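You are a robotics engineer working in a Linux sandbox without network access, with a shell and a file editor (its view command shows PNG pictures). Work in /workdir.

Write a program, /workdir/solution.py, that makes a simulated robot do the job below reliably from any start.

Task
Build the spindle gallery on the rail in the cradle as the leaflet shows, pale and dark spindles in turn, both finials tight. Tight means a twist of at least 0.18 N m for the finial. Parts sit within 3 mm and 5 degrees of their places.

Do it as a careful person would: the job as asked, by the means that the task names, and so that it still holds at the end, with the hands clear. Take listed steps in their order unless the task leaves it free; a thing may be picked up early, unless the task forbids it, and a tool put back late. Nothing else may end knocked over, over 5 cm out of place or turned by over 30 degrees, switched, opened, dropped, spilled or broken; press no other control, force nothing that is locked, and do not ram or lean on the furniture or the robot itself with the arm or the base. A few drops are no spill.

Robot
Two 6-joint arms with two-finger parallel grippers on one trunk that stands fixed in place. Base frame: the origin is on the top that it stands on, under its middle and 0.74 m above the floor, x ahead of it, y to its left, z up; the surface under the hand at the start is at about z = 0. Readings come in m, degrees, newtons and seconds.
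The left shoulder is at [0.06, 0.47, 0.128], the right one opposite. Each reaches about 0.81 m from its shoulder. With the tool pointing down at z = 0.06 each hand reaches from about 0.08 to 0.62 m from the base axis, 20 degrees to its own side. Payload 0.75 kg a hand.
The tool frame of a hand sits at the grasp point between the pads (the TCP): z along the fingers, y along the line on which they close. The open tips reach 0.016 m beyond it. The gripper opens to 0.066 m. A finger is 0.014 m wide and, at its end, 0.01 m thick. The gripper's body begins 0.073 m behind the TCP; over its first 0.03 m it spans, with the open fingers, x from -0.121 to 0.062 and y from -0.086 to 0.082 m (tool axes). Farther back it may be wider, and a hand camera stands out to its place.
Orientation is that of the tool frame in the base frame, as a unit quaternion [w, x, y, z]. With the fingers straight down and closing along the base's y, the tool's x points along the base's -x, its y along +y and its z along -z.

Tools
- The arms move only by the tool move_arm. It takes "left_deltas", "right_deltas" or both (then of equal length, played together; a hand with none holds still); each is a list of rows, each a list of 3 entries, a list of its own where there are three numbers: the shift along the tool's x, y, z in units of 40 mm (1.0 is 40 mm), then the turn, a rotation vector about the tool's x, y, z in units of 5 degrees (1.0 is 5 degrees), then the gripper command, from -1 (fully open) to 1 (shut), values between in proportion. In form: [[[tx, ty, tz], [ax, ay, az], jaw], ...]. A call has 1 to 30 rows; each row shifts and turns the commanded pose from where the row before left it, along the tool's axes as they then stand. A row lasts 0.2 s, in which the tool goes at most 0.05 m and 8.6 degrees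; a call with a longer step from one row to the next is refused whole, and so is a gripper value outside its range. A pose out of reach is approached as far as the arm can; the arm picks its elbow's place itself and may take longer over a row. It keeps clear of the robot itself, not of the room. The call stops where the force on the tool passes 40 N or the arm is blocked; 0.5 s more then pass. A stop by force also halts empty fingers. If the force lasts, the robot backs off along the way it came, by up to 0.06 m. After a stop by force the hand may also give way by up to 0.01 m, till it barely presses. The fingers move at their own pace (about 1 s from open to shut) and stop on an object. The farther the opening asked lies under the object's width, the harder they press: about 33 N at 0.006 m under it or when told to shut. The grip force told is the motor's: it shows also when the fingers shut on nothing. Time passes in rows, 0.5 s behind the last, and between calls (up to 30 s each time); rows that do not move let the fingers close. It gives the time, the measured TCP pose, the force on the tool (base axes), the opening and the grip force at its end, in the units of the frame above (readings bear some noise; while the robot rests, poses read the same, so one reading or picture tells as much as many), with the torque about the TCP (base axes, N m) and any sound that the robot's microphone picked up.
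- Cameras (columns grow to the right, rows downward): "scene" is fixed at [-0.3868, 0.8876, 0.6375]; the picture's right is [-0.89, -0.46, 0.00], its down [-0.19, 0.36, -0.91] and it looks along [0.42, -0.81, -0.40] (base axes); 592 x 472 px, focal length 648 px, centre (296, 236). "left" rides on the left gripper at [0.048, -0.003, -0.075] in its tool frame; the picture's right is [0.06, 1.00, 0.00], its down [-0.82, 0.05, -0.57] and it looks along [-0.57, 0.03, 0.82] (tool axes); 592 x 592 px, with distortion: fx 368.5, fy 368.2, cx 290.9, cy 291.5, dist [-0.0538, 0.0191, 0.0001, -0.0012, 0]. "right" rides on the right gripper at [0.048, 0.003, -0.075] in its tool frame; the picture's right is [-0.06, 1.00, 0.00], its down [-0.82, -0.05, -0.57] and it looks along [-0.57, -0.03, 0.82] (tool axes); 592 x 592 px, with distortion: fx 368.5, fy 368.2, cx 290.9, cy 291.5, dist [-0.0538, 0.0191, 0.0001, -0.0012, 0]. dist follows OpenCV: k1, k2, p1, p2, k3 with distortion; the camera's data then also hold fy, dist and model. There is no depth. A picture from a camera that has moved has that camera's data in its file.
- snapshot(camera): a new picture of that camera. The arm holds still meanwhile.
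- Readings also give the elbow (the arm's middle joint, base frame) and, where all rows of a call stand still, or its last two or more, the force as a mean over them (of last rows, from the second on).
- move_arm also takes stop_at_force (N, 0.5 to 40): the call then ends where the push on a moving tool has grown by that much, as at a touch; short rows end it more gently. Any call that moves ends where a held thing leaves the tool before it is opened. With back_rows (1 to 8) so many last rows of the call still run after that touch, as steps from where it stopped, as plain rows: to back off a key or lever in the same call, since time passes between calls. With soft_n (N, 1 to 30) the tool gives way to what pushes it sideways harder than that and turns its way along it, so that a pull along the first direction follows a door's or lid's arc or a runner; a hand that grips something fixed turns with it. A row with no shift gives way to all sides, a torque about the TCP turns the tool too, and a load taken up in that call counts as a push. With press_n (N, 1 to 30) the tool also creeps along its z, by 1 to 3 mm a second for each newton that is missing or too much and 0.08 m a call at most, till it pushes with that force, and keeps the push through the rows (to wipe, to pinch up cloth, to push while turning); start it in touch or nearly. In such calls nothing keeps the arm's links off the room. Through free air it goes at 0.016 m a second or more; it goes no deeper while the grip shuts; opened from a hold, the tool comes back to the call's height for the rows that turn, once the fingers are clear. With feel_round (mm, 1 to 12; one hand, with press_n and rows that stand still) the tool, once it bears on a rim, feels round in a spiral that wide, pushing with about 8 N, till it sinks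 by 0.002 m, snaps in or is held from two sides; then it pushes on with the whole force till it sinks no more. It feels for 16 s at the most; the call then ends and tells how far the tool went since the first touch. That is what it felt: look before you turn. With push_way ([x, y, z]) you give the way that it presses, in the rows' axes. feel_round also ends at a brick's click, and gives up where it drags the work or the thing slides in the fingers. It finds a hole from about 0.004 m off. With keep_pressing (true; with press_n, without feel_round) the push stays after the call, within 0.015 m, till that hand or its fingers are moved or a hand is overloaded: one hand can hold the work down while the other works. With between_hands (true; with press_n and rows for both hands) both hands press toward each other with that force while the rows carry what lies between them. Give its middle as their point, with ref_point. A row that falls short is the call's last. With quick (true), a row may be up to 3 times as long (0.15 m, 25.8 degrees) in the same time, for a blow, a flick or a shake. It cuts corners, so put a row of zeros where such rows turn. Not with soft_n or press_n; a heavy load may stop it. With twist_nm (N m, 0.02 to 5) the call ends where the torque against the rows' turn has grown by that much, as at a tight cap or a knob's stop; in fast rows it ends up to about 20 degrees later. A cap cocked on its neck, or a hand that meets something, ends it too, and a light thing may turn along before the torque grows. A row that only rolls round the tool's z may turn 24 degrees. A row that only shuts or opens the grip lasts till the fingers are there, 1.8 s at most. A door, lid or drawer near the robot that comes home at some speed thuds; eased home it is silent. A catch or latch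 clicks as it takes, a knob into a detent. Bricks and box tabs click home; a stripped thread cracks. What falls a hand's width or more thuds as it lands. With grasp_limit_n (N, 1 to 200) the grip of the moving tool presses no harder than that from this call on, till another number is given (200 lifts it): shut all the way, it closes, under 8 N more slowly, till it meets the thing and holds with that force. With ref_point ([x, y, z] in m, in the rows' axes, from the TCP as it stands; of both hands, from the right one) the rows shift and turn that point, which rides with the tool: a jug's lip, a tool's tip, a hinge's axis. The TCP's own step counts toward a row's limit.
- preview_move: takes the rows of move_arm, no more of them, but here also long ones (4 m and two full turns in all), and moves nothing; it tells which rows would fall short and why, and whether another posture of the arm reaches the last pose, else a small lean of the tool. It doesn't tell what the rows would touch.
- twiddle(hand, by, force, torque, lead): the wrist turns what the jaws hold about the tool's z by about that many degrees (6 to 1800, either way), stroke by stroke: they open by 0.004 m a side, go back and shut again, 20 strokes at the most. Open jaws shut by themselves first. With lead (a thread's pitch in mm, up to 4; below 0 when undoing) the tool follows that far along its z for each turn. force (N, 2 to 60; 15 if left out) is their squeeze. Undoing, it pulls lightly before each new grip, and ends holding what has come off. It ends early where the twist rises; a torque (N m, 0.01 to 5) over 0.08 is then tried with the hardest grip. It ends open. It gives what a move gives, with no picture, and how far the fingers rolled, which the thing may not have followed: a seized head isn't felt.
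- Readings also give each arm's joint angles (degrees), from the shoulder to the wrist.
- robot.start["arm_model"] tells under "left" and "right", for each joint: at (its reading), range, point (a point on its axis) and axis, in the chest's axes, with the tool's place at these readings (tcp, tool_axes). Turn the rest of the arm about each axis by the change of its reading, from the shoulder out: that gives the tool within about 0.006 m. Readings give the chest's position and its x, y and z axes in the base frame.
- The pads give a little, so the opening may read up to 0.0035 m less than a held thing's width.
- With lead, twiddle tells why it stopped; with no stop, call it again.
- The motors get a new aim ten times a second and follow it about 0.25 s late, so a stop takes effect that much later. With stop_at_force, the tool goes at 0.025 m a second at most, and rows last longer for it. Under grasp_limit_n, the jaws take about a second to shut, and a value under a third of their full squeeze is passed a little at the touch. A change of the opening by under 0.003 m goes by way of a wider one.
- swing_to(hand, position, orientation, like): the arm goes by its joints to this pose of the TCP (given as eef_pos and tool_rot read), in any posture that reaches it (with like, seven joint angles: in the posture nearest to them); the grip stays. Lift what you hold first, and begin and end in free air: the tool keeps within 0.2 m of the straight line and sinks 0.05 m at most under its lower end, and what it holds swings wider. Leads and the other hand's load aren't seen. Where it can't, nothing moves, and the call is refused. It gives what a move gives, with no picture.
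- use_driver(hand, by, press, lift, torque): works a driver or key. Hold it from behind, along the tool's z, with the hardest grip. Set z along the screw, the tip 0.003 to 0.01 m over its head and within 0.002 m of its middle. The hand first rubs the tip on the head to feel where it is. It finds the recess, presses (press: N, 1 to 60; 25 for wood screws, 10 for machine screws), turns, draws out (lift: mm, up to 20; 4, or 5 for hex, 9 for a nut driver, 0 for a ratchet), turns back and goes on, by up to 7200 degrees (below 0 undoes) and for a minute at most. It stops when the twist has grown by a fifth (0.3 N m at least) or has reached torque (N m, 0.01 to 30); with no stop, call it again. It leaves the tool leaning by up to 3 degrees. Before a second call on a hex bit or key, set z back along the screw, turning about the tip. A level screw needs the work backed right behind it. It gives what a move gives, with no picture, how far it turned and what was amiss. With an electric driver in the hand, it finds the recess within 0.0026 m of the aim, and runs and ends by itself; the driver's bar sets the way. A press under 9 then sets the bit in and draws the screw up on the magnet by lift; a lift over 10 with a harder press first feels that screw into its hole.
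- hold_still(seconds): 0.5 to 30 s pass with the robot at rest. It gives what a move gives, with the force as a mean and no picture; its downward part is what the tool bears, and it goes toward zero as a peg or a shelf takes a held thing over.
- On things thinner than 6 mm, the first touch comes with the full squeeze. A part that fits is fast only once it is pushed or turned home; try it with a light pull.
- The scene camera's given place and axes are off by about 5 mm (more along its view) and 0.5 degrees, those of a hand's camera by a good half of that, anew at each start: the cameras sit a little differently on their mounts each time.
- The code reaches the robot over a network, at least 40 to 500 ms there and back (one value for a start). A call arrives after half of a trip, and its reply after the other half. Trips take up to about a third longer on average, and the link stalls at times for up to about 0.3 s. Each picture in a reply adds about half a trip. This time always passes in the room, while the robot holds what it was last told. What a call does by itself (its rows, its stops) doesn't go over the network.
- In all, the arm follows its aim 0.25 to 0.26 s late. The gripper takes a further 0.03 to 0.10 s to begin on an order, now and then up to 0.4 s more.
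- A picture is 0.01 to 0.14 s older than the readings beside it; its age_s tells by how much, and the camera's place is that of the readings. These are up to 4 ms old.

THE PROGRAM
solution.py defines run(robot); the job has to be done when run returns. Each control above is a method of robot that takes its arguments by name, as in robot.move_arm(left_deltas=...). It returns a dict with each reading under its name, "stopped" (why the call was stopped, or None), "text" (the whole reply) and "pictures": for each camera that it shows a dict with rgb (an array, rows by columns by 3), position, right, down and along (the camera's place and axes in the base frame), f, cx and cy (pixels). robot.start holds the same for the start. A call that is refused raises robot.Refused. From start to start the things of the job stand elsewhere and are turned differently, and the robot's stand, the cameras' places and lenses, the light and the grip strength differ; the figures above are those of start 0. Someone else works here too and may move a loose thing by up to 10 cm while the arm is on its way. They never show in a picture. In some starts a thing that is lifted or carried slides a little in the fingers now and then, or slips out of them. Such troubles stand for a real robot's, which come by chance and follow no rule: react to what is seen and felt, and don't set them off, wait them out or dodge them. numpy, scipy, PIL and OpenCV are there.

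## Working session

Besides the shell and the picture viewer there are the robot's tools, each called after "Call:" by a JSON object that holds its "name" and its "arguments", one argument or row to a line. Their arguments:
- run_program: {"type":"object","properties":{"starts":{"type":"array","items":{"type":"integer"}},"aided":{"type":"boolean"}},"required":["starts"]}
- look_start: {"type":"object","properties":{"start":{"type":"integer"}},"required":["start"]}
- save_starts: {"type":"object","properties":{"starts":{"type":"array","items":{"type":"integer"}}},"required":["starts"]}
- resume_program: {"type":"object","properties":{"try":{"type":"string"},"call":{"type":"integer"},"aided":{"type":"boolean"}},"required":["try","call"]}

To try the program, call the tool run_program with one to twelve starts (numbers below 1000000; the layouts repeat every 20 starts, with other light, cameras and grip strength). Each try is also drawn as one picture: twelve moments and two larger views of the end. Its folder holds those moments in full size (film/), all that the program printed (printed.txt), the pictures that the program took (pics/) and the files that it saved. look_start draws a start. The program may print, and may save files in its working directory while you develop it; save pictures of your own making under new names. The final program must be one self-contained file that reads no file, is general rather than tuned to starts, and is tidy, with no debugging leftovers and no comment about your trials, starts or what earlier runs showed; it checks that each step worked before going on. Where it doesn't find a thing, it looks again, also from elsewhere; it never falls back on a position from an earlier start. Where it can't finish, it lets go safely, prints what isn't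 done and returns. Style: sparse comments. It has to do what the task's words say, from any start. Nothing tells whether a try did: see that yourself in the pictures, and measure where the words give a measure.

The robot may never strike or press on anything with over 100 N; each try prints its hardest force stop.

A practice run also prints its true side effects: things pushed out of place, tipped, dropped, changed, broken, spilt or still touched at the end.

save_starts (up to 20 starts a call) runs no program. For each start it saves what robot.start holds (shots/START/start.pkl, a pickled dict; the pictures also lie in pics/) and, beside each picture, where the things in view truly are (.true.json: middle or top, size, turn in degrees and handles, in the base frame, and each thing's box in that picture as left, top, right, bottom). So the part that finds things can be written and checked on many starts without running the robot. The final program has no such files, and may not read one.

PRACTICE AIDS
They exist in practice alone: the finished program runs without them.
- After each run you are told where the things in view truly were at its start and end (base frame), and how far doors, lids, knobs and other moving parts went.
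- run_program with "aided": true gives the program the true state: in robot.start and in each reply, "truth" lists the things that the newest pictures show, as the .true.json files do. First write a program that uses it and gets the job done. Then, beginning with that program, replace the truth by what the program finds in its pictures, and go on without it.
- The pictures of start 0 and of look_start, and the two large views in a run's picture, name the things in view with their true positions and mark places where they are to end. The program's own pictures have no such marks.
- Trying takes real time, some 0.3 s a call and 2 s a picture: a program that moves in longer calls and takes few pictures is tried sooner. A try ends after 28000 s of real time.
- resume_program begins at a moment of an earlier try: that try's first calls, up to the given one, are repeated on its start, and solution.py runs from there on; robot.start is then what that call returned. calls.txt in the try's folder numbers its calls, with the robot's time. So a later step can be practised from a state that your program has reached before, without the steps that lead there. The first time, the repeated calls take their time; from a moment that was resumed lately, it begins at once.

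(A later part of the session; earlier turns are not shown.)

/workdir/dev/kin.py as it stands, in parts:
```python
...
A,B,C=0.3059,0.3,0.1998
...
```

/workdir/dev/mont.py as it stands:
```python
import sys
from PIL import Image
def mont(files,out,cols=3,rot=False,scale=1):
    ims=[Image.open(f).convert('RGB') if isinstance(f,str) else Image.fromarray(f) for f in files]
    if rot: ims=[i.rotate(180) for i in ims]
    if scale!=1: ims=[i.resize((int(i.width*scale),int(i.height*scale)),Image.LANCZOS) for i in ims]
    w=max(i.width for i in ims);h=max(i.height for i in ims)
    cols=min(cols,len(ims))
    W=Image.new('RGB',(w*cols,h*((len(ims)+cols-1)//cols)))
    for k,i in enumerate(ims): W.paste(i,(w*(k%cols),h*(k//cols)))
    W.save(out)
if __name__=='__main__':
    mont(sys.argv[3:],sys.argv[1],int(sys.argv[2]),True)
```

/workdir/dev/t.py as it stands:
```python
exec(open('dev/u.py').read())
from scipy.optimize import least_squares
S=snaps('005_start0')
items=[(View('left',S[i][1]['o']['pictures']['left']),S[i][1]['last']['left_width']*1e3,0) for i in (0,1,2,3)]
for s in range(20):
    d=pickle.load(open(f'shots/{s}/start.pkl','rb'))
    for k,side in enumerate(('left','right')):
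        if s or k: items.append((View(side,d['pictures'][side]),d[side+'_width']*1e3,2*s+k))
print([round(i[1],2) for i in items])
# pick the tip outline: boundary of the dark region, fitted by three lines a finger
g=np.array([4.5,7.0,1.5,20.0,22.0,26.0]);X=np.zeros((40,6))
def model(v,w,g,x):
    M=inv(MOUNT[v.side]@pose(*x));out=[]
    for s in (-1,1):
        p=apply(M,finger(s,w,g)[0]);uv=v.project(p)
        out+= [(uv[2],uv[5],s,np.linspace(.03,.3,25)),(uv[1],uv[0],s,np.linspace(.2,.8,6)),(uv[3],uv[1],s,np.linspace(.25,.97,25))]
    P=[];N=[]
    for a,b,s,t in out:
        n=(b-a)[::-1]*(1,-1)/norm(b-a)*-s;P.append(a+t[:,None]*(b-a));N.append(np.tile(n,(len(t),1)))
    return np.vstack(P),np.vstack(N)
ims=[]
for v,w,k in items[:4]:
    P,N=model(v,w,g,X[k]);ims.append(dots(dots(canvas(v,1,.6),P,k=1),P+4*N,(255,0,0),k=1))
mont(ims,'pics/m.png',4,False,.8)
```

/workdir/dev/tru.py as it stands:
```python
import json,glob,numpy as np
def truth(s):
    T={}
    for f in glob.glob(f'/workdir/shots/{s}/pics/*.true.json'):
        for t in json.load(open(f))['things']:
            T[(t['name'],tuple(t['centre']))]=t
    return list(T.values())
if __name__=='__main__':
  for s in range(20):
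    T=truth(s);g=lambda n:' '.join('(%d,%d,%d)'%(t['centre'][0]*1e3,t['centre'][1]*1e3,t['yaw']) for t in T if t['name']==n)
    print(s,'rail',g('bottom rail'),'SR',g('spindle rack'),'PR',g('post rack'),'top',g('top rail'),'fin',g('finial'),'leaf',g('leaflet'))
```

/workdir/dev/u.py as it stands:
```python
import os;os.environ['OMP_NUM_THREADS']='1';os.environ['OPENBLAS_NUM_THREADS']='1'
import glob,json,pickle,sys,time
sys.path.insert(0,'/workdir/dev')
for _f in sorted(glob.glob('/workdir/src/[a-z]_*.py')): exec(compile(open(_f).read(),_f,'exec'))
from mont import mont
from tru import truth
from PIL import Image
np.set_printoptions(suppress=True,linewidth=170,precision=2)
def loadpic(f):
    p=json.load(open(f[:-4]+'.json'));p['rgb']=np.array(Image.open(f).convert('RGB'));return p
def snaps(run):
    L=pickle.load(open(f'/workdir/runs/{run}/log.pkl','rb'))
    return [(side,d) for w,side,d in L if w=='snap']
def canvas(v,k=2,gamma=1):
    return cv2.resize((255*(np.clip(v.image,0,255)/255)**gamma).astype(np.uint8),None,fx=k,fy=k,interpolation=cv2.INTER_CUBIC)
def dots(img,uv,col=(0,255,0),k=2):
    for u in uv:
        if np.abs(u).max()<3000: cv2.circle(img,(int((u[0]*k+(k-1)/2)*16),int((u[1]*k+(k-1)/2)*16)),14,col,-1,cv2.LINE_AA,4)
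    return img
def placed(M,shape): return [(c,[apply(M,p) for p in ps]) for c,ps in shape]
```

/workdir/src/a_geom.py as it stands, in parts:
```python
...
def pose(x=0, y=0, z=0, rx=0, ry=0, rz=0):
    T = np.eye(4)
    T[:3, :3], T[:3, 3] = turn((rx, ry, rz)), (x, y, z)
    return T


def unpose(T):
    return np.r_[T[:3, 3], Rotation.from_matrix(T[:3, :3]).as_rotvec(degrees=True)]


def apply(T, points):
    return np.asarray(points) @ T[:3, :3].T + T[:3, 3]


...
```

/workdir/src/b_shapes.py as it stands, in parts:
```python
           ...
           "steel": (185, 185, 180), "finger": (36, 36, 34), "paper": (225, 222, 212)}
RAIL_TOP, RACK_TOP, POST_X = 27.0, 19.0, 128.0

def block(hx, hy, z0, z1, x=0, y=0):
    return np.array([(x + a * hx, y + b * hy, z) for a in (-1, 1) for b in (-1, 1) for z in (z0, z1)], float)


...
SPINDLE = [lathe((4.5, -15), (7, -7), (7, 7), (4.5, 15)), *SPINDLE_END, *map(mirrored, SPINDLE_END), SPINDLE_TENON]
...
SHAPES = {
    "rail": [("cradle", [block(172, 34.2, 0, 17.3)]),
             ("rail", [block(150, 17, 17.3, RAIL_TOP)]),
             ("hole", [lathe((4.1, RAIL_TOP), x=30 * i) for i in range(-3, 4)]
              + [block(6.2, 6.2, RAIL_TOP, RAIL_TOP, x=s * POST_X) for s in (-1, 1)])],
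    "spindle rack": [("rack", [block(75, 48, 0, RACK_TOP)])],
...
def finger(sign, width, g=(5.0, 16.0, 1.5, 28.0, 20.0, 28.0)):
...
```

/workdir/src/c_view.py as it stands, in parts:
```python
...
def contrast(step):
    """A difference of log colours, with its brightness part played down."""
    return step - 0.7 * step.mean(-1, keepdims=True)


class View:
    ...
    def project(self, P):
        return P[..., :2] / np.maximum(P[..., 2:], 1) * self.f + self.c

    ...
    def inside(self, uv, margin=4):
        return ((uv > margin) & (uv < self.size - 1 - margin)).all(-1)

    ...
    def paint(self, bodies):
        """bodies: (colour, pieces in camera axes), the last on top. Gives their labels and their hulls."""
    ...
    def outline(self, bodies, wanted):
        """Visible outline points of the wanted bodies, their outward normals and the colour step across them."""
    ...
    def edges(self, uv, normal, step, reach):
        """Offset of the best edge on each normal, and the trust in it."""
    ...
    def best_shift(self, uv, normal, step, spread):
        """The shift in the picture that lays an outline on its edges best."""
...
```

View /workdir/pics/m.png

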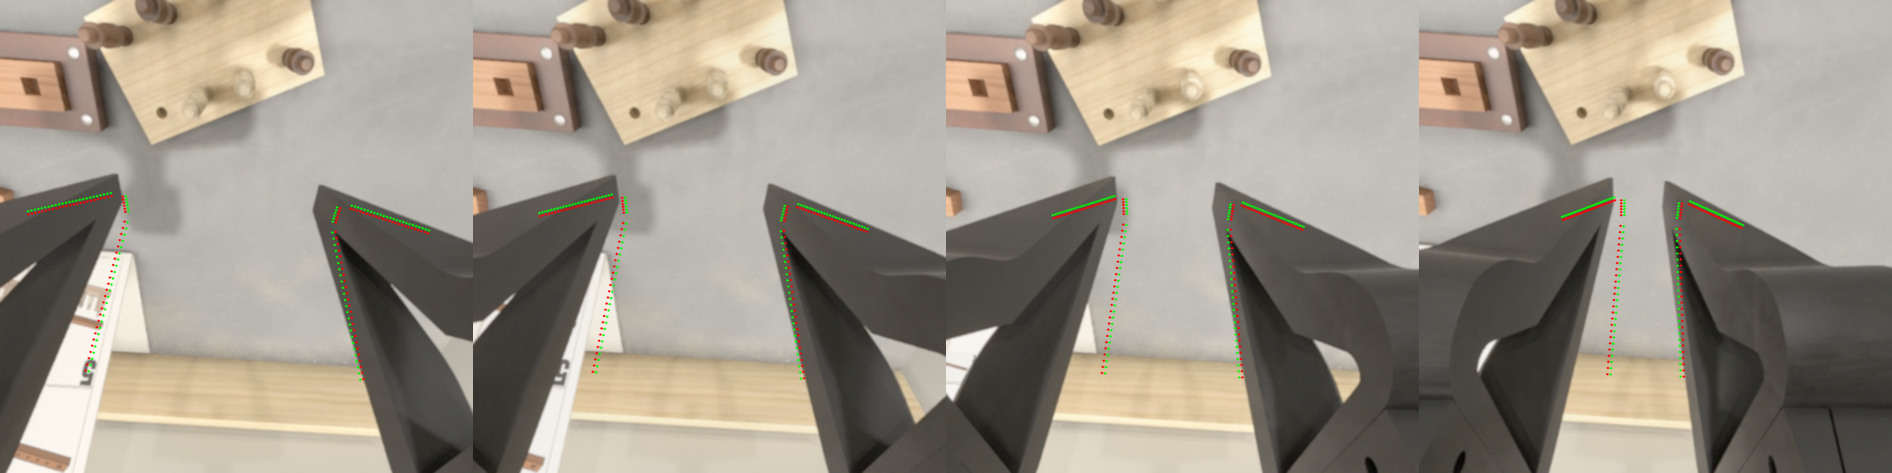

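```bash
cd /workdir; python - <<'E'
s=open('dev/t.py').read()
s=s.replace("*-s;","*s;").replace("print([round(i[1],2) for i in items])\n","").replace("g=np.array([4.5,7.0,1.5,20.0,22.0,26.0])","g=np.array([4.5,12.0,1.5,24.0,22.0,26.0])")
s=s[:s.index('ims=[]')]+'''
items=[(v,min(w,66) if w<65 else 66,k) for v,w,k in items]
st=np.tile([-1,-1,-1],(112,1))/3**.5
for k in range(40):
    v,w,_=[i for i in items if i[2]==k][0];P,N=model(v,w,g,X[k]);sh=v.best_shift(P,N,st,20);X[k,:2]=sh[1]/368*100/.82,-sh[0]/368*100
sig=np.r_[2,2,2,.25,.25,.25]
for reach in (14,12,10,8,8,6,6,4,4,3,3,2,2):
    H=np.zeros((246,246));b=np.zeros(246);E=[]
    for v,w,k in items:
        P,N=model(v,w,g,X[k]);off,tr=v.edges(P,N,st,reach);tr=tr/(1+(off/(.3*reach))**2)*v.inside(P)
        J=np.zeros((len(P),246))
        for j in range(6):
            e=np.eye(6)[j]*.01;J[:,j]=((model(v,w,g+e,X[k])[0]-P)*N).sum(1)/.01;J[:,6+6*k+j]=((model(v,w,g,X[k]+e)[0]-P)*N).sum(1)/.01
        H+=J.T@(tr[:,None]*J);b+=J.T@(tr*off);E.append(np.median(abs(off)))
    W=np.r_[[.01]*6,np.tile(1/sig**2,40)];d=np.linalg.solve(H+np.diag(W),b-W*np.r_[0*g,X.ravel()]);g=g+d[:6];X+=d[6:].reshape(40,6)
print(g,np.round(E,2));print(X[0::2].mean(0),X[0::2].std(0),X[1::2].mean(0),X[1::2].std(0));print(X[:6])
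ims=[]
for v,w,k in items[:4]+items[5:9]:
    P,N=model(v,w,g,X[k]);ims.append(dots(canvas(v,1,.6),P,k=1))
mont(ims,'pics/m.png',4,False,.8)
'''
open('dev/fing.py','w').write(s)
E
python dev/fing.py
```

```text
[ 3.06 20.   14.85 17.99 36.15 13.96] [1.24 1.37 1.33 1.04 0.12 1.03 0.93 0.23 0.56 0.74 0.12 0.72 0.43 1.15 0.09 0.53 0.52 0.16 0.16 0.21 0.58 0.35 0.15 1.15 1.   0.85 1.07 1.28 0.1  0.14 0.11 0.93 1.79
 0.25 0.34 0.13 0.91 0.13 1.41 0.71 0.22 0.08 0.54]
[-2.92 -0.44 -1.57  0.02 -0.1  -0.27] [2.72 3.25 3.88 0.19 0.38 0.74] [-2.66 -1.67  0.09  0.07  0.15  0.03] [2.87 2.35 5.49 0.14 0.32 0.57]
[[-2.26 -3.49  3.34  0.    0.74 -1.64]
 [-0.39 -0.51  4.25  0.06  0.46  0.2 ]
 [-6.65 -1.21 -0.27 -0.16 -0.38  0.54]
 [-4.28 -2.83 -4.25  0.04 -0.09  0.05]
 [-3.14  0.14 -4.88 -0.01  0.07 -0.59]
 [-3.28  2.35 -9.76 -0.08 -0.36  0.94]]
```

View /workdir/pics/m.png

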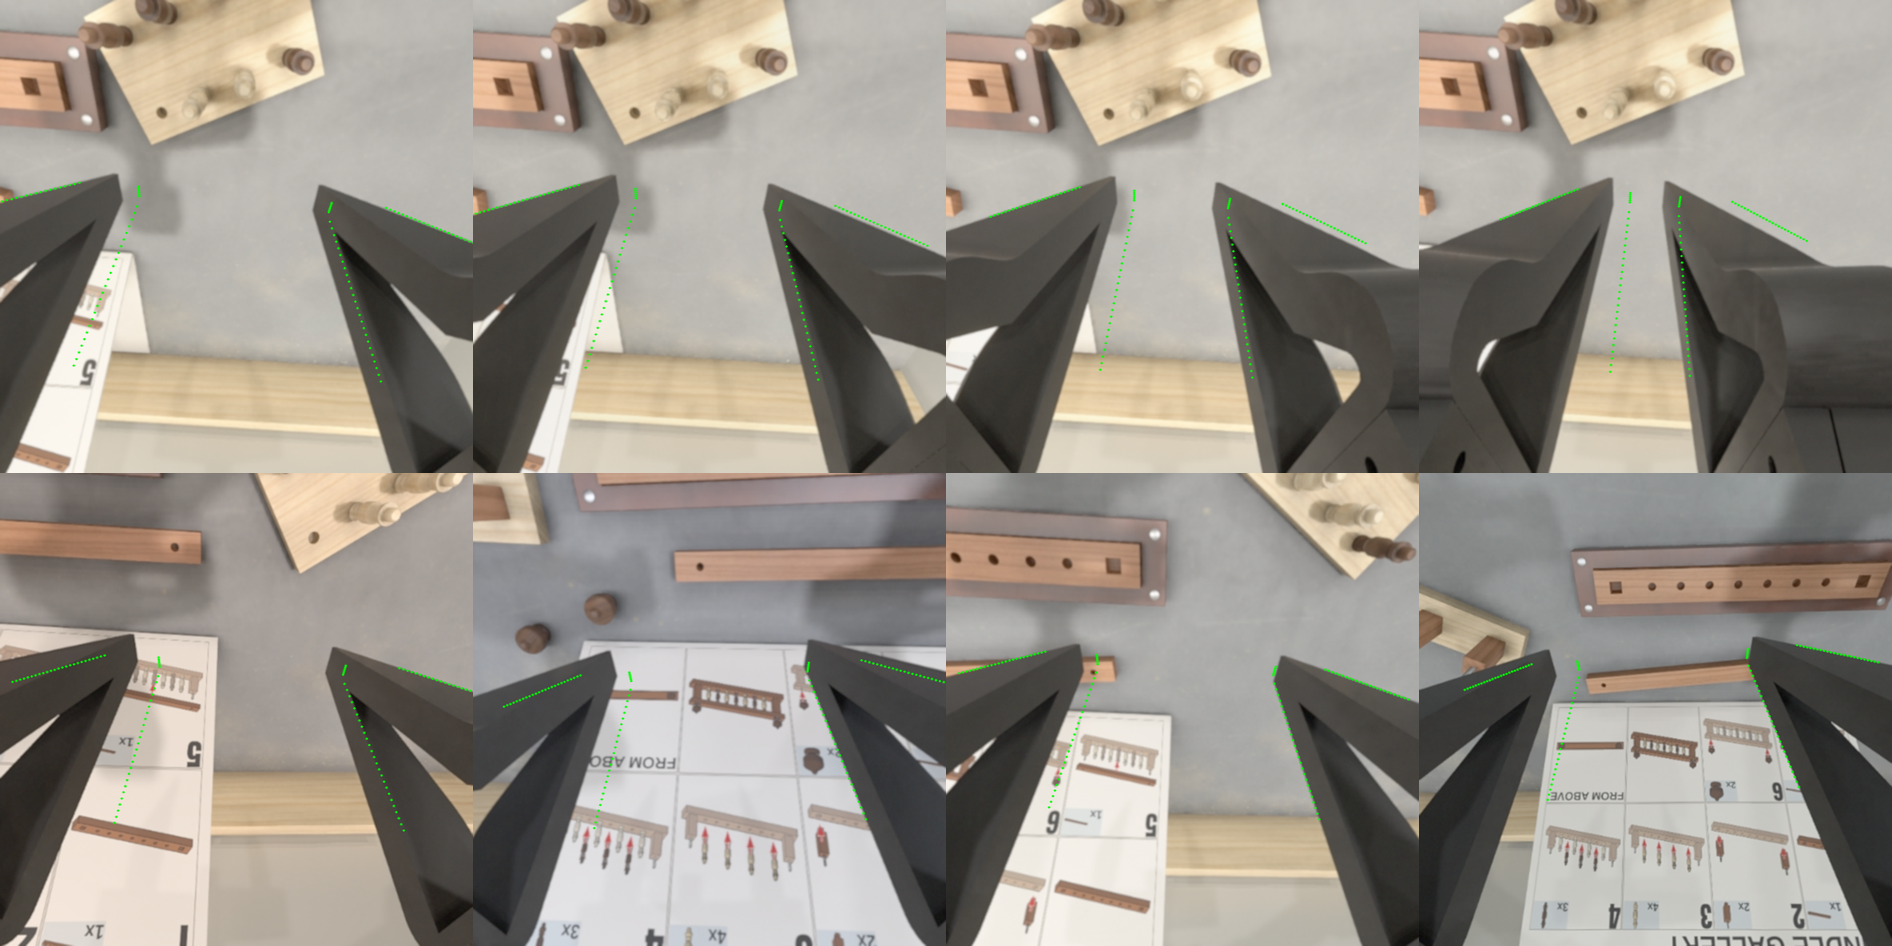

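```bash
cd /workdir; sed -i 's|X\[k,:2\]=sh\[1\]/368\*100/.82,-sh\[0\]/368\*100|X[k,:2]=-sh/368*85|; s|g=np.array(\[4.5,12.0,1.5,24.0,22.0,26.0\])|g=np.array([4.5,8.0,1.5,24.0,22.0,26.0])|; s|(14,12,10,8,8,6,6,4,4,3,3,2,2)|(14,14,12,12,10,10,8,8,6,6,4,4,3,3,2,2)|' dev/fing.py; python dev/fing.py
```

```text
[ 4.63 17.49  4.15 19.27 24.18 14.87] [0.24 0.33 0.49 0.64 0.09 0.08 0.08 0.12 0.21 0.07 0.1  0.08 0.8  0.16 0.07 0.1  0.13 0.08 0.07 0.08 0.12 0.13 0.07 0.14 0.29 0.19 0.35 0.19 0.07 0.08 0.09 0.09 0.11
 0.09 0.12 0.1  0.08 0.1  0.1  0.1  0.15 0.09 0.11]
[ 0.65  1.62  1.82 -0.04 -0.18 -0.1 ] [1.2  1.41 3.69 0.21 0.32 0.15] [-0.24  2.1   0.78 -0.05  0.3  -0.04] [1.87 1.89 2.84 0.13 0.28 0.51]
[[ 3.25 -0.15  2.56  0.21  0.6   0.14]
 [-0.08  1.8   3.21 -0.03  0.35  0.31]
 [ 0.38  3.42  1.16 -0.29 -0.31 -0.41]
 [-1.09  1.46  1.51 -0.18  0.12 -0.1 ]
 [ 0.12  0.44  2.62 -0.02 -0.44 -0.07]
 [-1.74  4.22 -2.19  0.05  0.19 -0.43]]
```

View /workdir/pics/m.png

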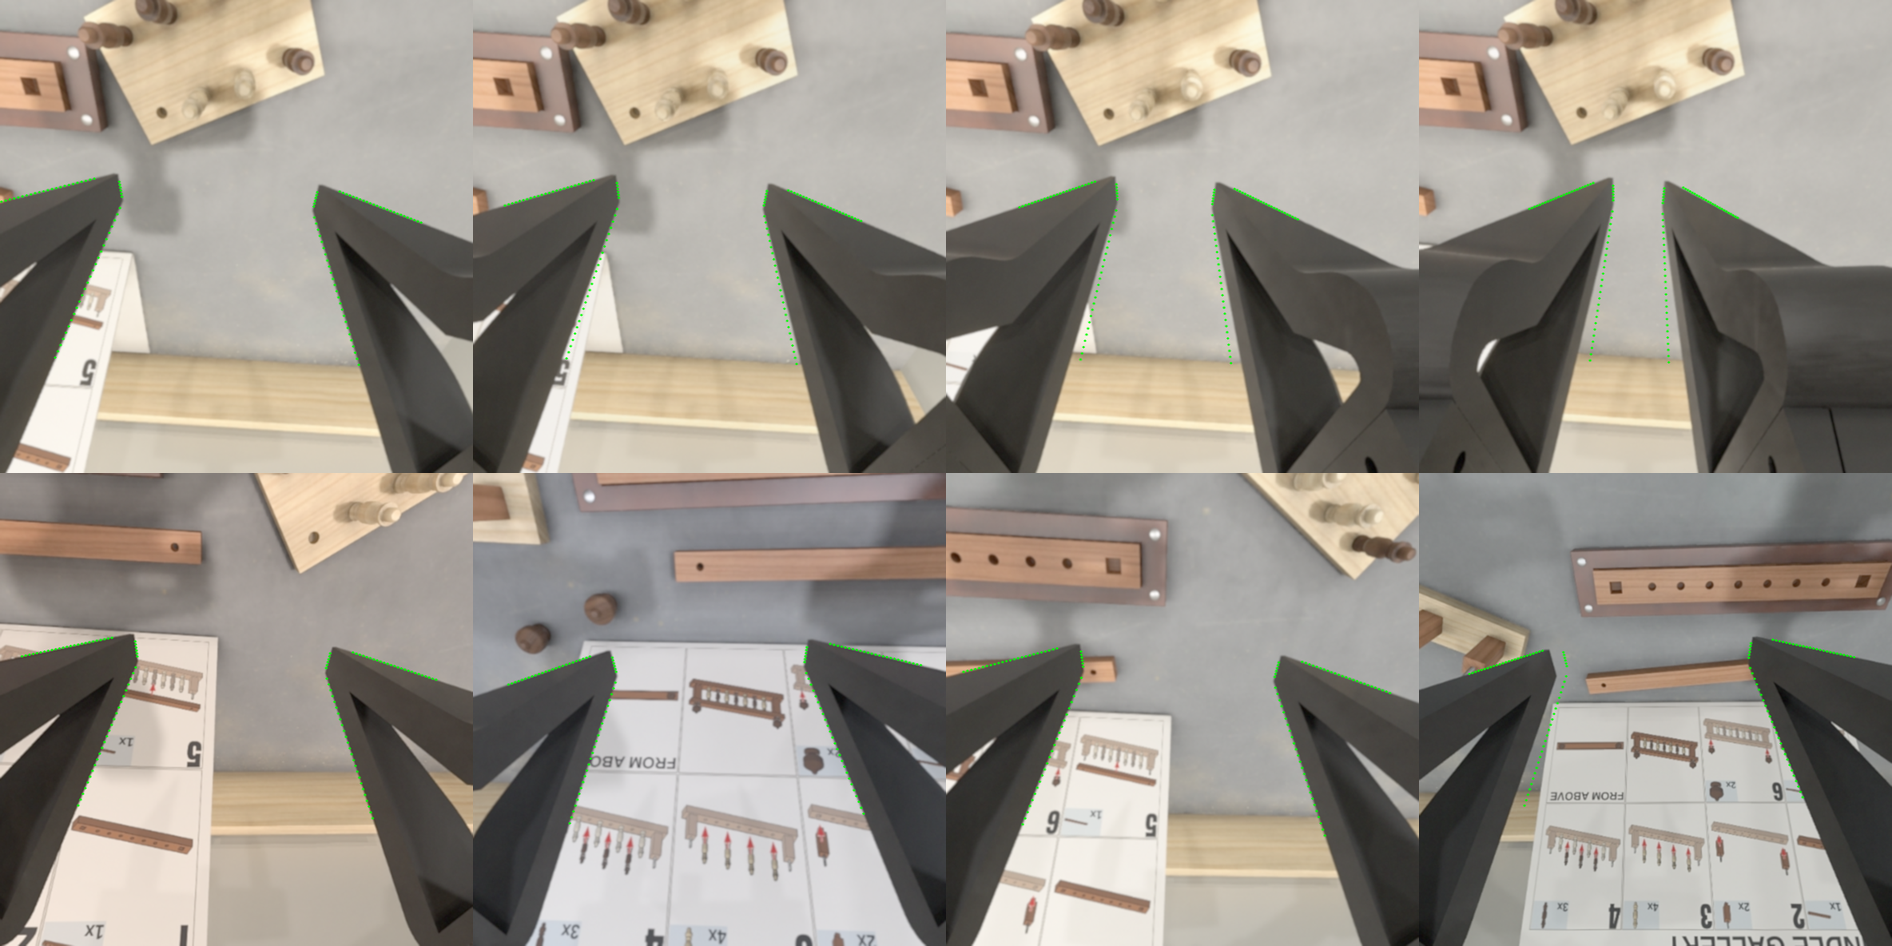

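```bash
cd /workdir; python - <<'E'
s=open('dev/fing.py').read()
s=s.replace("g=np.array([4.5,8.0,1.5,24.0,22.0,26.0])","""def finger(sign,width,g):
    tip,end,thick,near,back,far,flare,y0=g;y=width/2+y0
    return [np.array([(tip,y,end),(-tip,y,end),(tip,y+thick,end),(-far,y+flare,-45),(near,y+flare,-45),(near,y+back,-45)])*(1,sign,1)]
g=np.array([4.5,14.0,3,22.0,24.0,20.0,3,0])""")
s=s.replace("246","248").replace("""            e=np.eye(6)[j]*.01;J[:,j]=((model(v,w,g+e,X[k])[0]-P)*N).sum(1)/.01;J[:,6+6*k+j]=""","""            e=np.eye(6)[j]*.01;J[:,8+6*k+j]=""").replace("        H+=J.T","        for j in range(8): J[:,j]=((model(v,w,g+np.eye(8)[j]*.01,X[k])[0]-P)*N).sum(1)/.01\n        if k==0: tr*=3\n        H+=J.T").replace("[.01]*6","[.01]*8").replace("d[:6]","d[:8]").replace("d[6:]","d[8:]").replace("(14,14,12,12,10,10,8,8,6,6,4,4,3,3,2,2)","(24,24,20,20,14,14,12,12,10,10,8,8,6,6,4,4,3,3,2,2,2,2)")
open('dev/fing.py','w').write(s)
E
python dev/fing.py
```

```text
[ 4.86 17.2   2.65 18.08 27.3  26.79  5.98  0.12] [0.11 0.1  0.37 0.27 0.05 0.06 0.09 0.07 0.08 0.06 0.08 0.09 0.08 0.05 0.05 0.08 0.06 0.06 0.05 0.06 0.1  0.06 0.1  0.06 0.06 0.09 0.04 0.07 0.06 0.06 0.06 0.07 0.09
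 0.08 0.05 0.05 0.06 0.07 0.07 0.08 0.07 0.07 0.06]
[-0.1   1.96  1.38 -0.07  0.17 -0.08] [1.63 1.46 4.02 0.12 0.17 0.15] [ 1.01  2.07  1.46 -0.07 -0.14  0.04] [1.44 1.72 2.1  0.11 0.14 0.15]
[[ 3.21 -0.1   1.96 -0.05  0.63  0.14]
 [ 0.88  2.24  2.88  0.02 -0.11  0.27]
 [-0.45  3.88  0.79 -0.22  0.07 -0.36]
 [-0.48  1.78  0.96 -0.25 -0.16 -0.12]
 [-0.91  0.73  2.14 -0.09  0.05 -0.03]
 [ 1.29  2.57  3.93  0.13 -0.36  0.17]]
```

```bash
cd /workdir; python - <<'E'
s=open('dev/fing.py').read()
s=s.replace("tip,end,thick,near,back,far,flare,y0=g;y=width/2+y0","tip,end,thick,near,back,far,flare,x0=g;y=width/2").replace("(tip,y,end),(-tip,y,end),(tip,y+thick,end)","(x0+tip,y,end),(x0-tip,y,end),(x0+tip,y+thick,end)")
open('dev/fing.py','w').write(s)
E
python dev/fing.py | head -4; cat > dev/t.py <<'E'
exec(open('dev/u.py').read())
S=snaps('005_start0')
def tool(d,side):
    q=d[side+'_tool_rot'];T=np.eye(4);T[:3,:3]=Rotation.from_quat([*q[1:],q[0]]).as_matrix();T[:3,3]=np.array(d[side+'_eef_pos'])*1e3;return T
ims=[]
for i in (11,12,23,24):
    s,d=S[i];v=View(s,d['o']['pictures'][s]);o='left' if s=='right' else 'right'
    L=pickle.load(open('runs/005_start0/log.pkl','rb'));k=[j for j,e in enumerate(L) if e[0]=='snap'][i]
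    last=[e for e in L[:k] if e[0]!='snap'][-1][2]['o']
    M=inv(v.tool@MOUNT[s])@tool(last,o);print(i,unpose(M))
    im=canvas(v,1,.5)
    for z in (16,-73,-103,-133):
        for ax,col in ((0,(255,0,0)),(1,(0,255,0))):
            P=np.zeros((27,3));P[:,ax]=np.arange(-130,131,10);P[:,2]=z
            if z==16:P=P[11:16]
            dots(im,v.project(apply(M,P)),col,1)
    ims.append(im[150:])
mont(ims,'pics/m.png',2,False,1.5)
E
python dev/t.py
```

```text
[ 4.9  16.92  2.2  20.33 28.37 24.45  6.18  2.82] [0.09 0.1  0.46 0.2  0.06 0.06 0.09 0.08 0.08 0.06 0.09 0.09 0.08 0.06 0.06 0.08 0.06 0.06 0.06 0.06 0.11 0.06 0.1  0.07 0.07 0.1  0.05 0.07 0.07 0.06 0.06 0.08 0.1
 0.09 0.04 0.05 0.08 0.07 0.07 0.1  0.07 0.08 0.05]
[ 0.03 -0.09 -0.05 -0.01  0.18 -0.07] [1.64 1.48 4.01 0.12 0.16 0.15] [ 0.88  0.04  0.02 -0.01 -0.16  0.03] [1.44 1.74 2.1  0.11 0.13 0.14]
[[ 3.39 -2.26  0.56 -0.08  0.62  0.14]
11 [  2.79  31.84 206.47  87.43  -0.6   -2.72]
12 [  6.39  46.32 237.71  67.76  66.3  -74.5 ]
23 [  -7.96   34.66  204.13   -1.84  120.57 -128.43]
24 [ -9.93  50.12 235.46  40.27  91.85 -97.14]
```

View /workdir/pics/m.png

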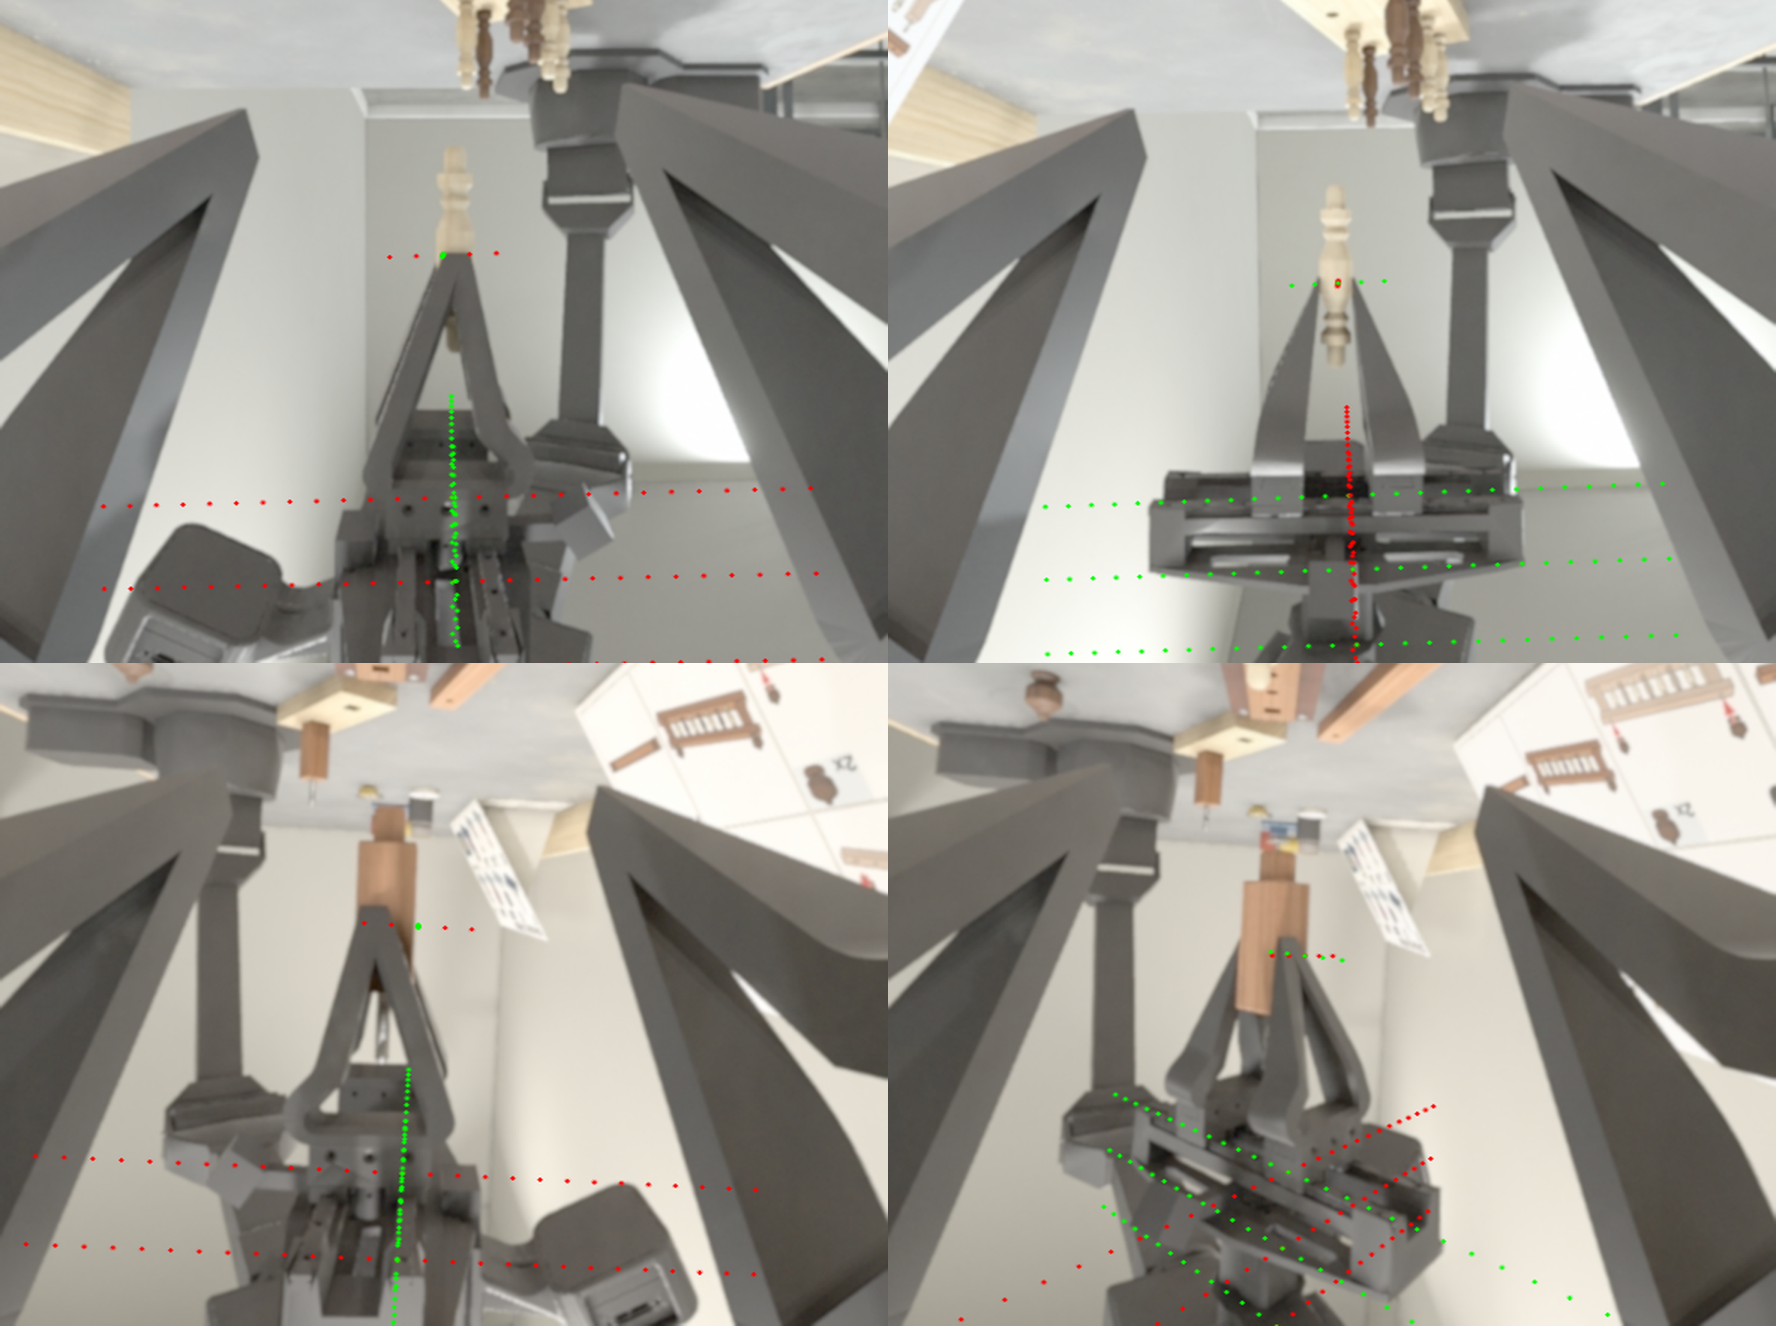

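```bash
cd /workdir; python - <<'E'
s=open('src/b_shapes.py').read()
s=s[:s.index('def finger')]+'''def finger_bodies(width):
    """The fingers as their own camera sees them, and the carriages that hide the corners of the picture."""
    plate = np.array([(7.7, 0, 16.9), (-2.1, 0, 16.9), (7.7, 2.2, 16.9),
                      (-28.1, 7.2, -55), (22.4, 7.2, -55), (22.4, 32.6, -55)]) + (0, width / 2, 0)
    carriage = block(25, 40, -60, -41, y=width / 2 + 56)
    return [("finger", [plate, plate * (1, -1, 1)]), (None, [carriage, carriage * (1, -1, 1)])]


'''
open('src/b_shapes.py','w').write(s)
E
cat > dev/t.py <<'E'
exec(open('dev/u.py').read())
ims=[]
names=['table','rail','cradle','rack','paper','finger']
pal=np.array([(128,128,128),(255,128,0),(120,0,0),(255,255,0),(255,255,255),(0,0,0)],np.uint8)
for run,side,i in (('22','right',2),('24','left',1),('26','right',1),('27','left',2),('29','right',4),('30','right',3),('31','left',1),('32','right',2),('34','right',2),('35','left',4)):
    f=sorted(glob.glob(f'runs/007_start{run}/pics/*{side}.png'))[i];v=View(side,loadpic(f))
    lab,_=v.paint([(None,p) for c,p in placed(inv(MOUNT[side]),finger_bodies(66))])
    tone=np.log(v.image+10);tab=np.median(tone[:300][lab[:300]==0],0);print(run,np.exp(tab)-10,end='')
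    tone=tone-tab+TONES['table']
    d=np.stack([norm(contrast(tone-TONES[n]),axis=-1) for n in names]).argmin(0)
    c=pal[d];c[lab>0]=(0,0,120)
    ims+=[canvas(v,1),c]
mont(ims[0:10:2]+ims[1:10:2]+ims[10::2]+ims[11::2],'pics/m.png',5,True,.6)
E
python dev/t.py
```

```text
22 [110.69 110.54 104.64]24 [129.12 129.78 128.01]26 [109.28 108.71  98.41]27 [136.9  129.08 117.82]29 [177.54 176.71 170.33]30 [135.63 132.22 125.73]31 [132.13 127.69 115.6 ]32 [132.72 120.42 109.77]34 [124.91 124.66 117.57]35 [95.58 97.32 92.11]
```

View /workdir/pics/m.png

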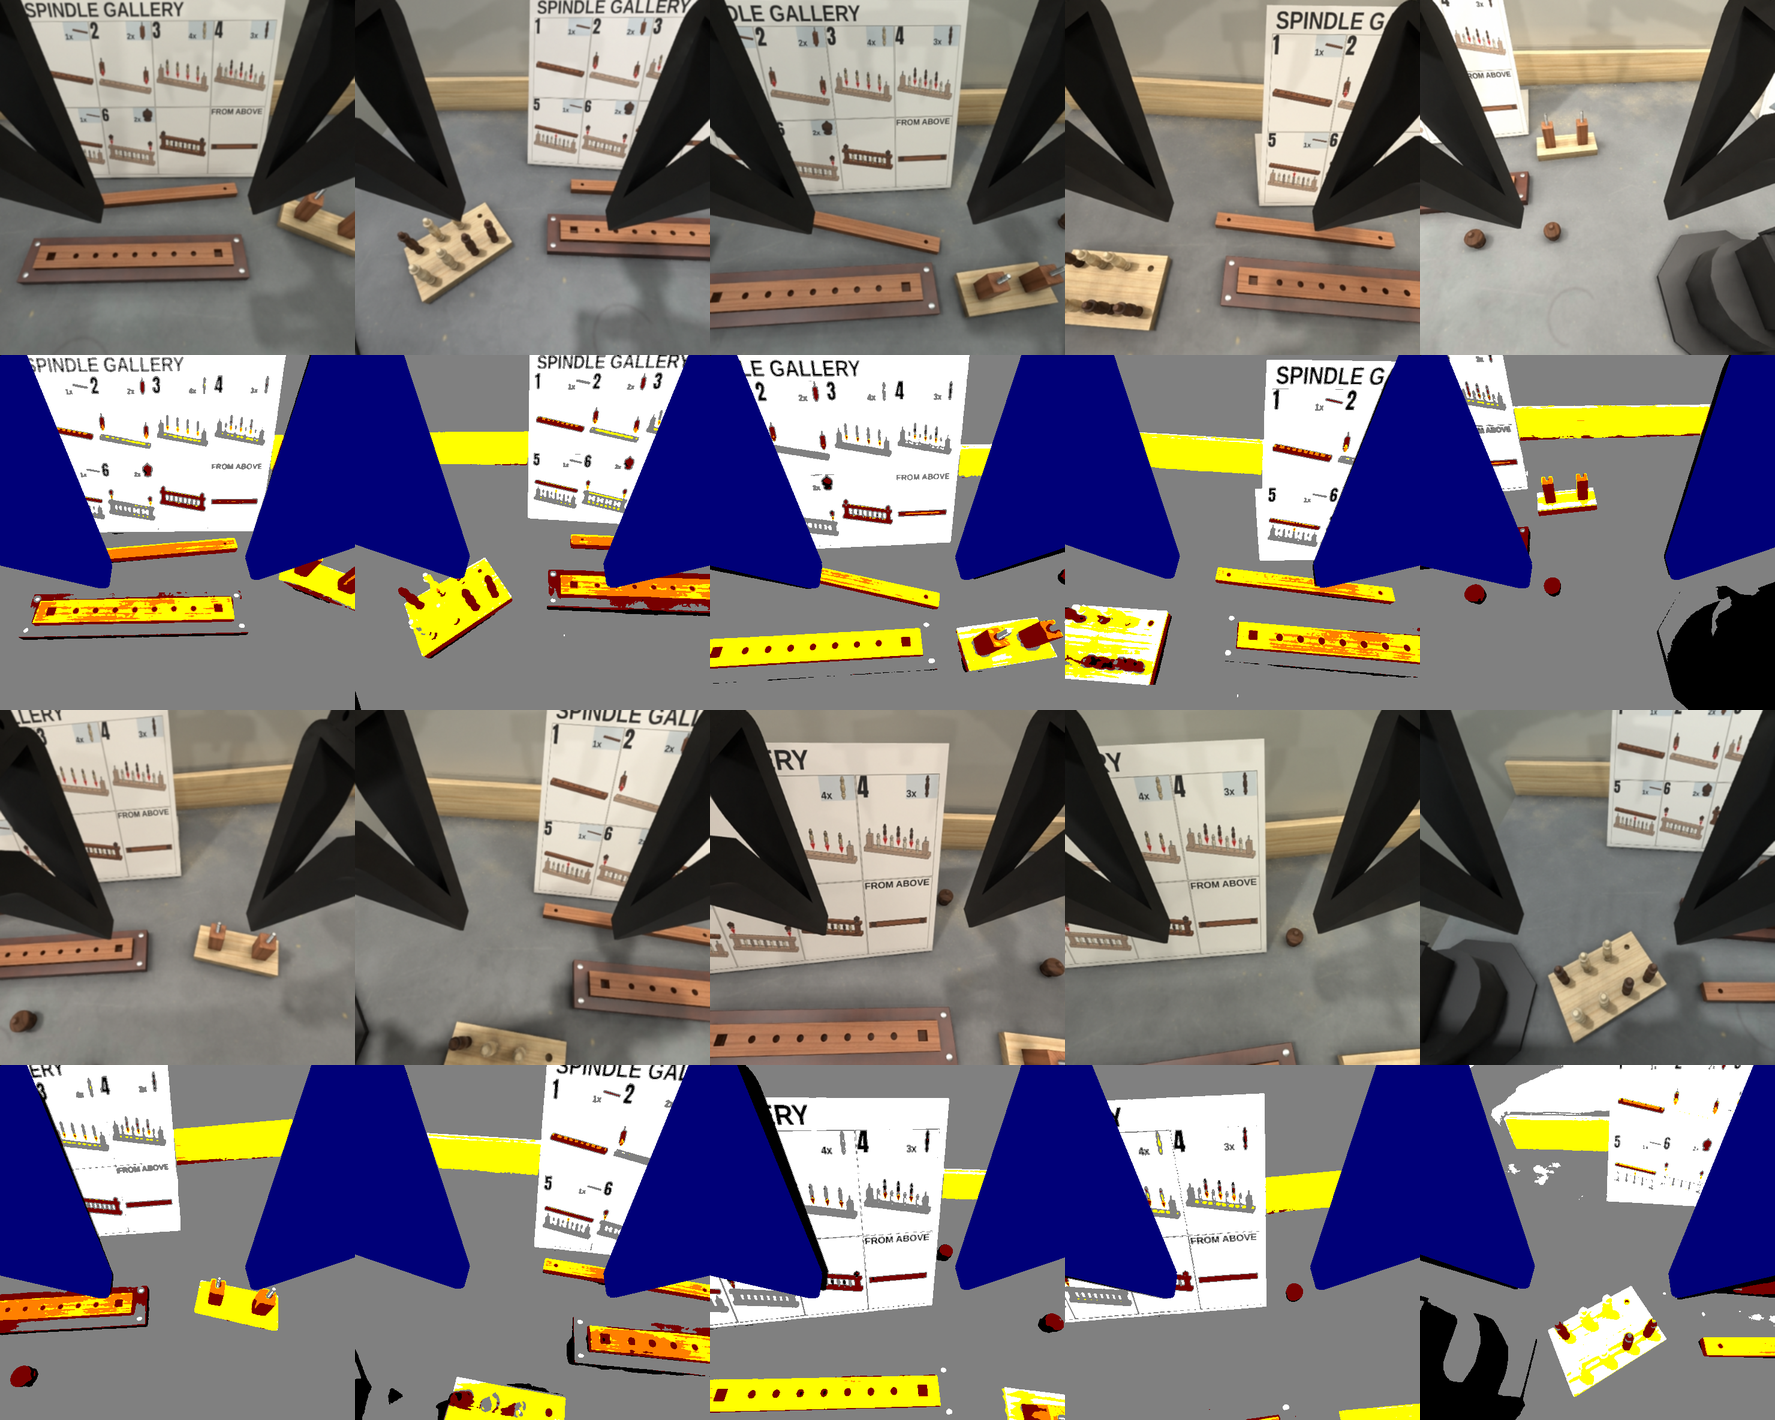

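```bash
cd /workdir; cat > dev/t.py <<'E'
exec(open('dev/u.py').read())
D={};ims=[];t0=time.time();n=0
for run in sorted(glob.glob('runs/007_*')):
    st=int(run.split('start')[1]);T=truth(st%20)
    for side in ('left','right'):
      for f in sorted(glob.glob(f'{run}/pics/*{side}.png'))[1:]:
        v=View(side,loadpic(f));C=inv(v.tool@MOUNT[side])
        fb=[(None,p) for c,p in placed(inv(MOUNT[side]),finger_bodies(62))]
        lab,_=v.paint(fb);tone=np.log(v.image+10);tab=np.median(tone[:300][lab[:300]==0],0)
        for t in T:
            k={'bottom rail':'rail'}.get(t['name'],t['name'])
            if k not in('rail','top rail','post rack','spindle rack','finial'):continue
            c=np.array(t['centre'])*1e3;M0=C@pose(c[0],c[1],c[2] if k in('top rail','finial') else 0,0,0,t['yaw'])
            sc=lambda M:(placed(M,SHAPES[k])+fb,range(len(SHAPES[k])))
            x,S,good,npt=v.fit(M0,np.diag([15,15,5,2,2,3.])**2,sc);n+=1
            if good>.7 and npt>(30 if k=='finial' else 100):
                lab,_=v.paint(sc(M0@pose(*x))[0])
                for j,(col,_) in enumerate(SHAPES[k],1):
                    m=cv2.erode((lab==j).astype(np.uint8),np.ones((3,3)))>0
                    if m.sum()>10: D.setdefault((k,col),[]).append(np.median(tone[m],0)-tab)
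print(n,time.time()-t0)
for k,a in D.items():
    a=np.array(a);f=np.c_[a.mean(1),a[:,0]-a[:,1],a[:,1]-a[:,2]];print(k,len(a),(np.exp(np.median(a,0)+np.log(135))-10).round(),'L,rg,gb pct',np.percentile(f,[2,50,98],axis=0).T.round(2).tolist())
E
python dev/t.py
```

```text
966 36.67369985580444
('rail', 'cradle') 90 [107.  82.  78.] L,rg,gb pct [[-0.54, -0.32, -0.08], [0.08, 0.24, 0.34], [-0.07, 0.05, 0.12]]
('rail', 'rail') 90 [180. 126.  93.] L,rg,gb pct [[-0.15, 0.02, 0.15], [0.15, 0.34, 0.37], [0.15, 0.27, 0.32]]
('rail', 'hole') 90 [57. 31. 17.] L,rg,gb pct [[-1.46, -1.16, -0.91], [0.36, 0.52, 0.63], [0.26, 0.46, 0.59]]
('spindle rack', 'rack') 6 [177. 158. 137.] L,rg,gb pct [[-0.04, 0.21, 0.33], [0.06, 0.11, 0.14], [0.12, 0.19, 0.24]]
('finial', 'dark') 73 [84. 59. 46.] L,rg,gb pct [[-0.84, -0.64, -0.48], [0.24, 0.3, 0.32], [0.15, 0.22, 0.25]]
('top rail', 'rail') 18 [175. 124.  97.] L,rg,gb pct [[-0.16, 0.02, 0.12], [0.26, 0.32, 0.39], [0.14, 0.23, 0.34]]
('top rail', 'hole') 18 [59. 33. 18.] L,rg,gb pct [[-1.55, -1.12, -0.31], [0.35, 0.5, 0.65], [0.2, 0.4, 0.53]]
```

```bash
cd /workdir; python - <<'E'
s=open('src/b_shapes.py').read()
a=s.index('COLOURS');b=s.index('RAIL_TOP, RACK')
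s=s[:a]+'''COLOURS = {"table": (125, 125, 125), "rail": (178, 122, 90), "cradle": (100, 72, 68), "rack": (185, 160, 122),
           "pale": (170, 147, 108), "dark": (78, 53, 40), "post": (135, 85, 58), "hole": (58, 32, 18),
           "steel": (165, 165, 165), "finger": (38, 38, 38), "paper": (205, 200, 195)}
'''+s[b:]
open('src/b_shapes.py','w').write(s)
E
cat > dev/t.py <<'E'
exec(open('dev/u.py').read())
ims=[]
for run,side,i,k in (('22','left',1,'spindle rack'),('22','left',7,'spindle rack'),('35','left',4,'spindle rack'),('29','left',3,'spindle rack'),('22','right',3,'post rack'),('30','right',3,'post rack'),('26','right',1,'post rack'),('29','right',7,'post rack')):
    f=sorted(glob.glob(f'runs/007_start{run}/pics/*{side}.png'))[i];v=View(side,loadpic(f));C=inv(v.tool@MOUNT[side])
    t=[t for t in truth(int(run)%20) if t['name']==k][0];c=np.array(t['centre'])*1e3;M0=C@pose(c[0],c[1],0,0,0,t['yaw'])
    fb=[(None,p) for c,p in placed(inv(MOUNT[side]),finger_bodies(62))]
    if k=='post rack': ch=[(pose(s*35,0,54),SHAPES['post']) for s in(-1,1)]
    else: ch=[(pose(x,y,47),[(None,SPINDLE)]) for x in(-54,-18,18,54) for y in(-28,28)]
    def sc(M):
        B=placed(M,SHAPES[k])+sum([placed(M@T,S) for T,S in ch],[]);return B+fb,[j for j,b in enumerate(B) if b[0]]
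    x,S,good,npt=v.fit(M0,np.diag([15,15,5,2,2,3.])**2,sc);print(x,good,npt)
    P,N,st=v.outline(*sc(M0@pose(*x)));uv=v.project(P);off,tr=v.edges(uv,N,st,2);ok=(tr>.5)&(abs(off)<1.2)
    im=dots(dots(canvas(v,3),uv[ok],k=3),uv[~ok],(255,0,0),k=3);u=np.clip(v.project(M0[:3,3]+M0[:3,2]*30)*3,240,1776-240).astype(int)
    ims.append(im[u[1]-240:u[1]+240,u[0]-240:u[0]+240])
mont(ims,'pics/m.png',4,True,1)
E
python dev/t.py
```

```text
[-3.56  1.74 -6.91  0.59 -0.46  0.09] 0.9183673469387755 49
[-1.69  0.72 -2.43  0.01  0.17  0.2 ] 0.9875 80
[ 7.82 -7.71  3.59 -0.24 -1.97 -2.49] 1.0 69
[15.44 -1.62  5.44  0.4  -1.59 -3.74] 0.95 60
[ 11.26 -10.51  -3.27  -1.76  -0.68  -2.55] 0.9735099337748344 151
[23.66 23.01 -0.27  2.63 -3.62 -1.5 ] 0.9226190476190477 168
[  0.03 -16.62  -1.58  -1.57   0.27  -0.98] 0.9154228855721394 201
[-20.57  -0.45  -0.02   0.47   1.92   4.03] 0.98989898989899 99
```

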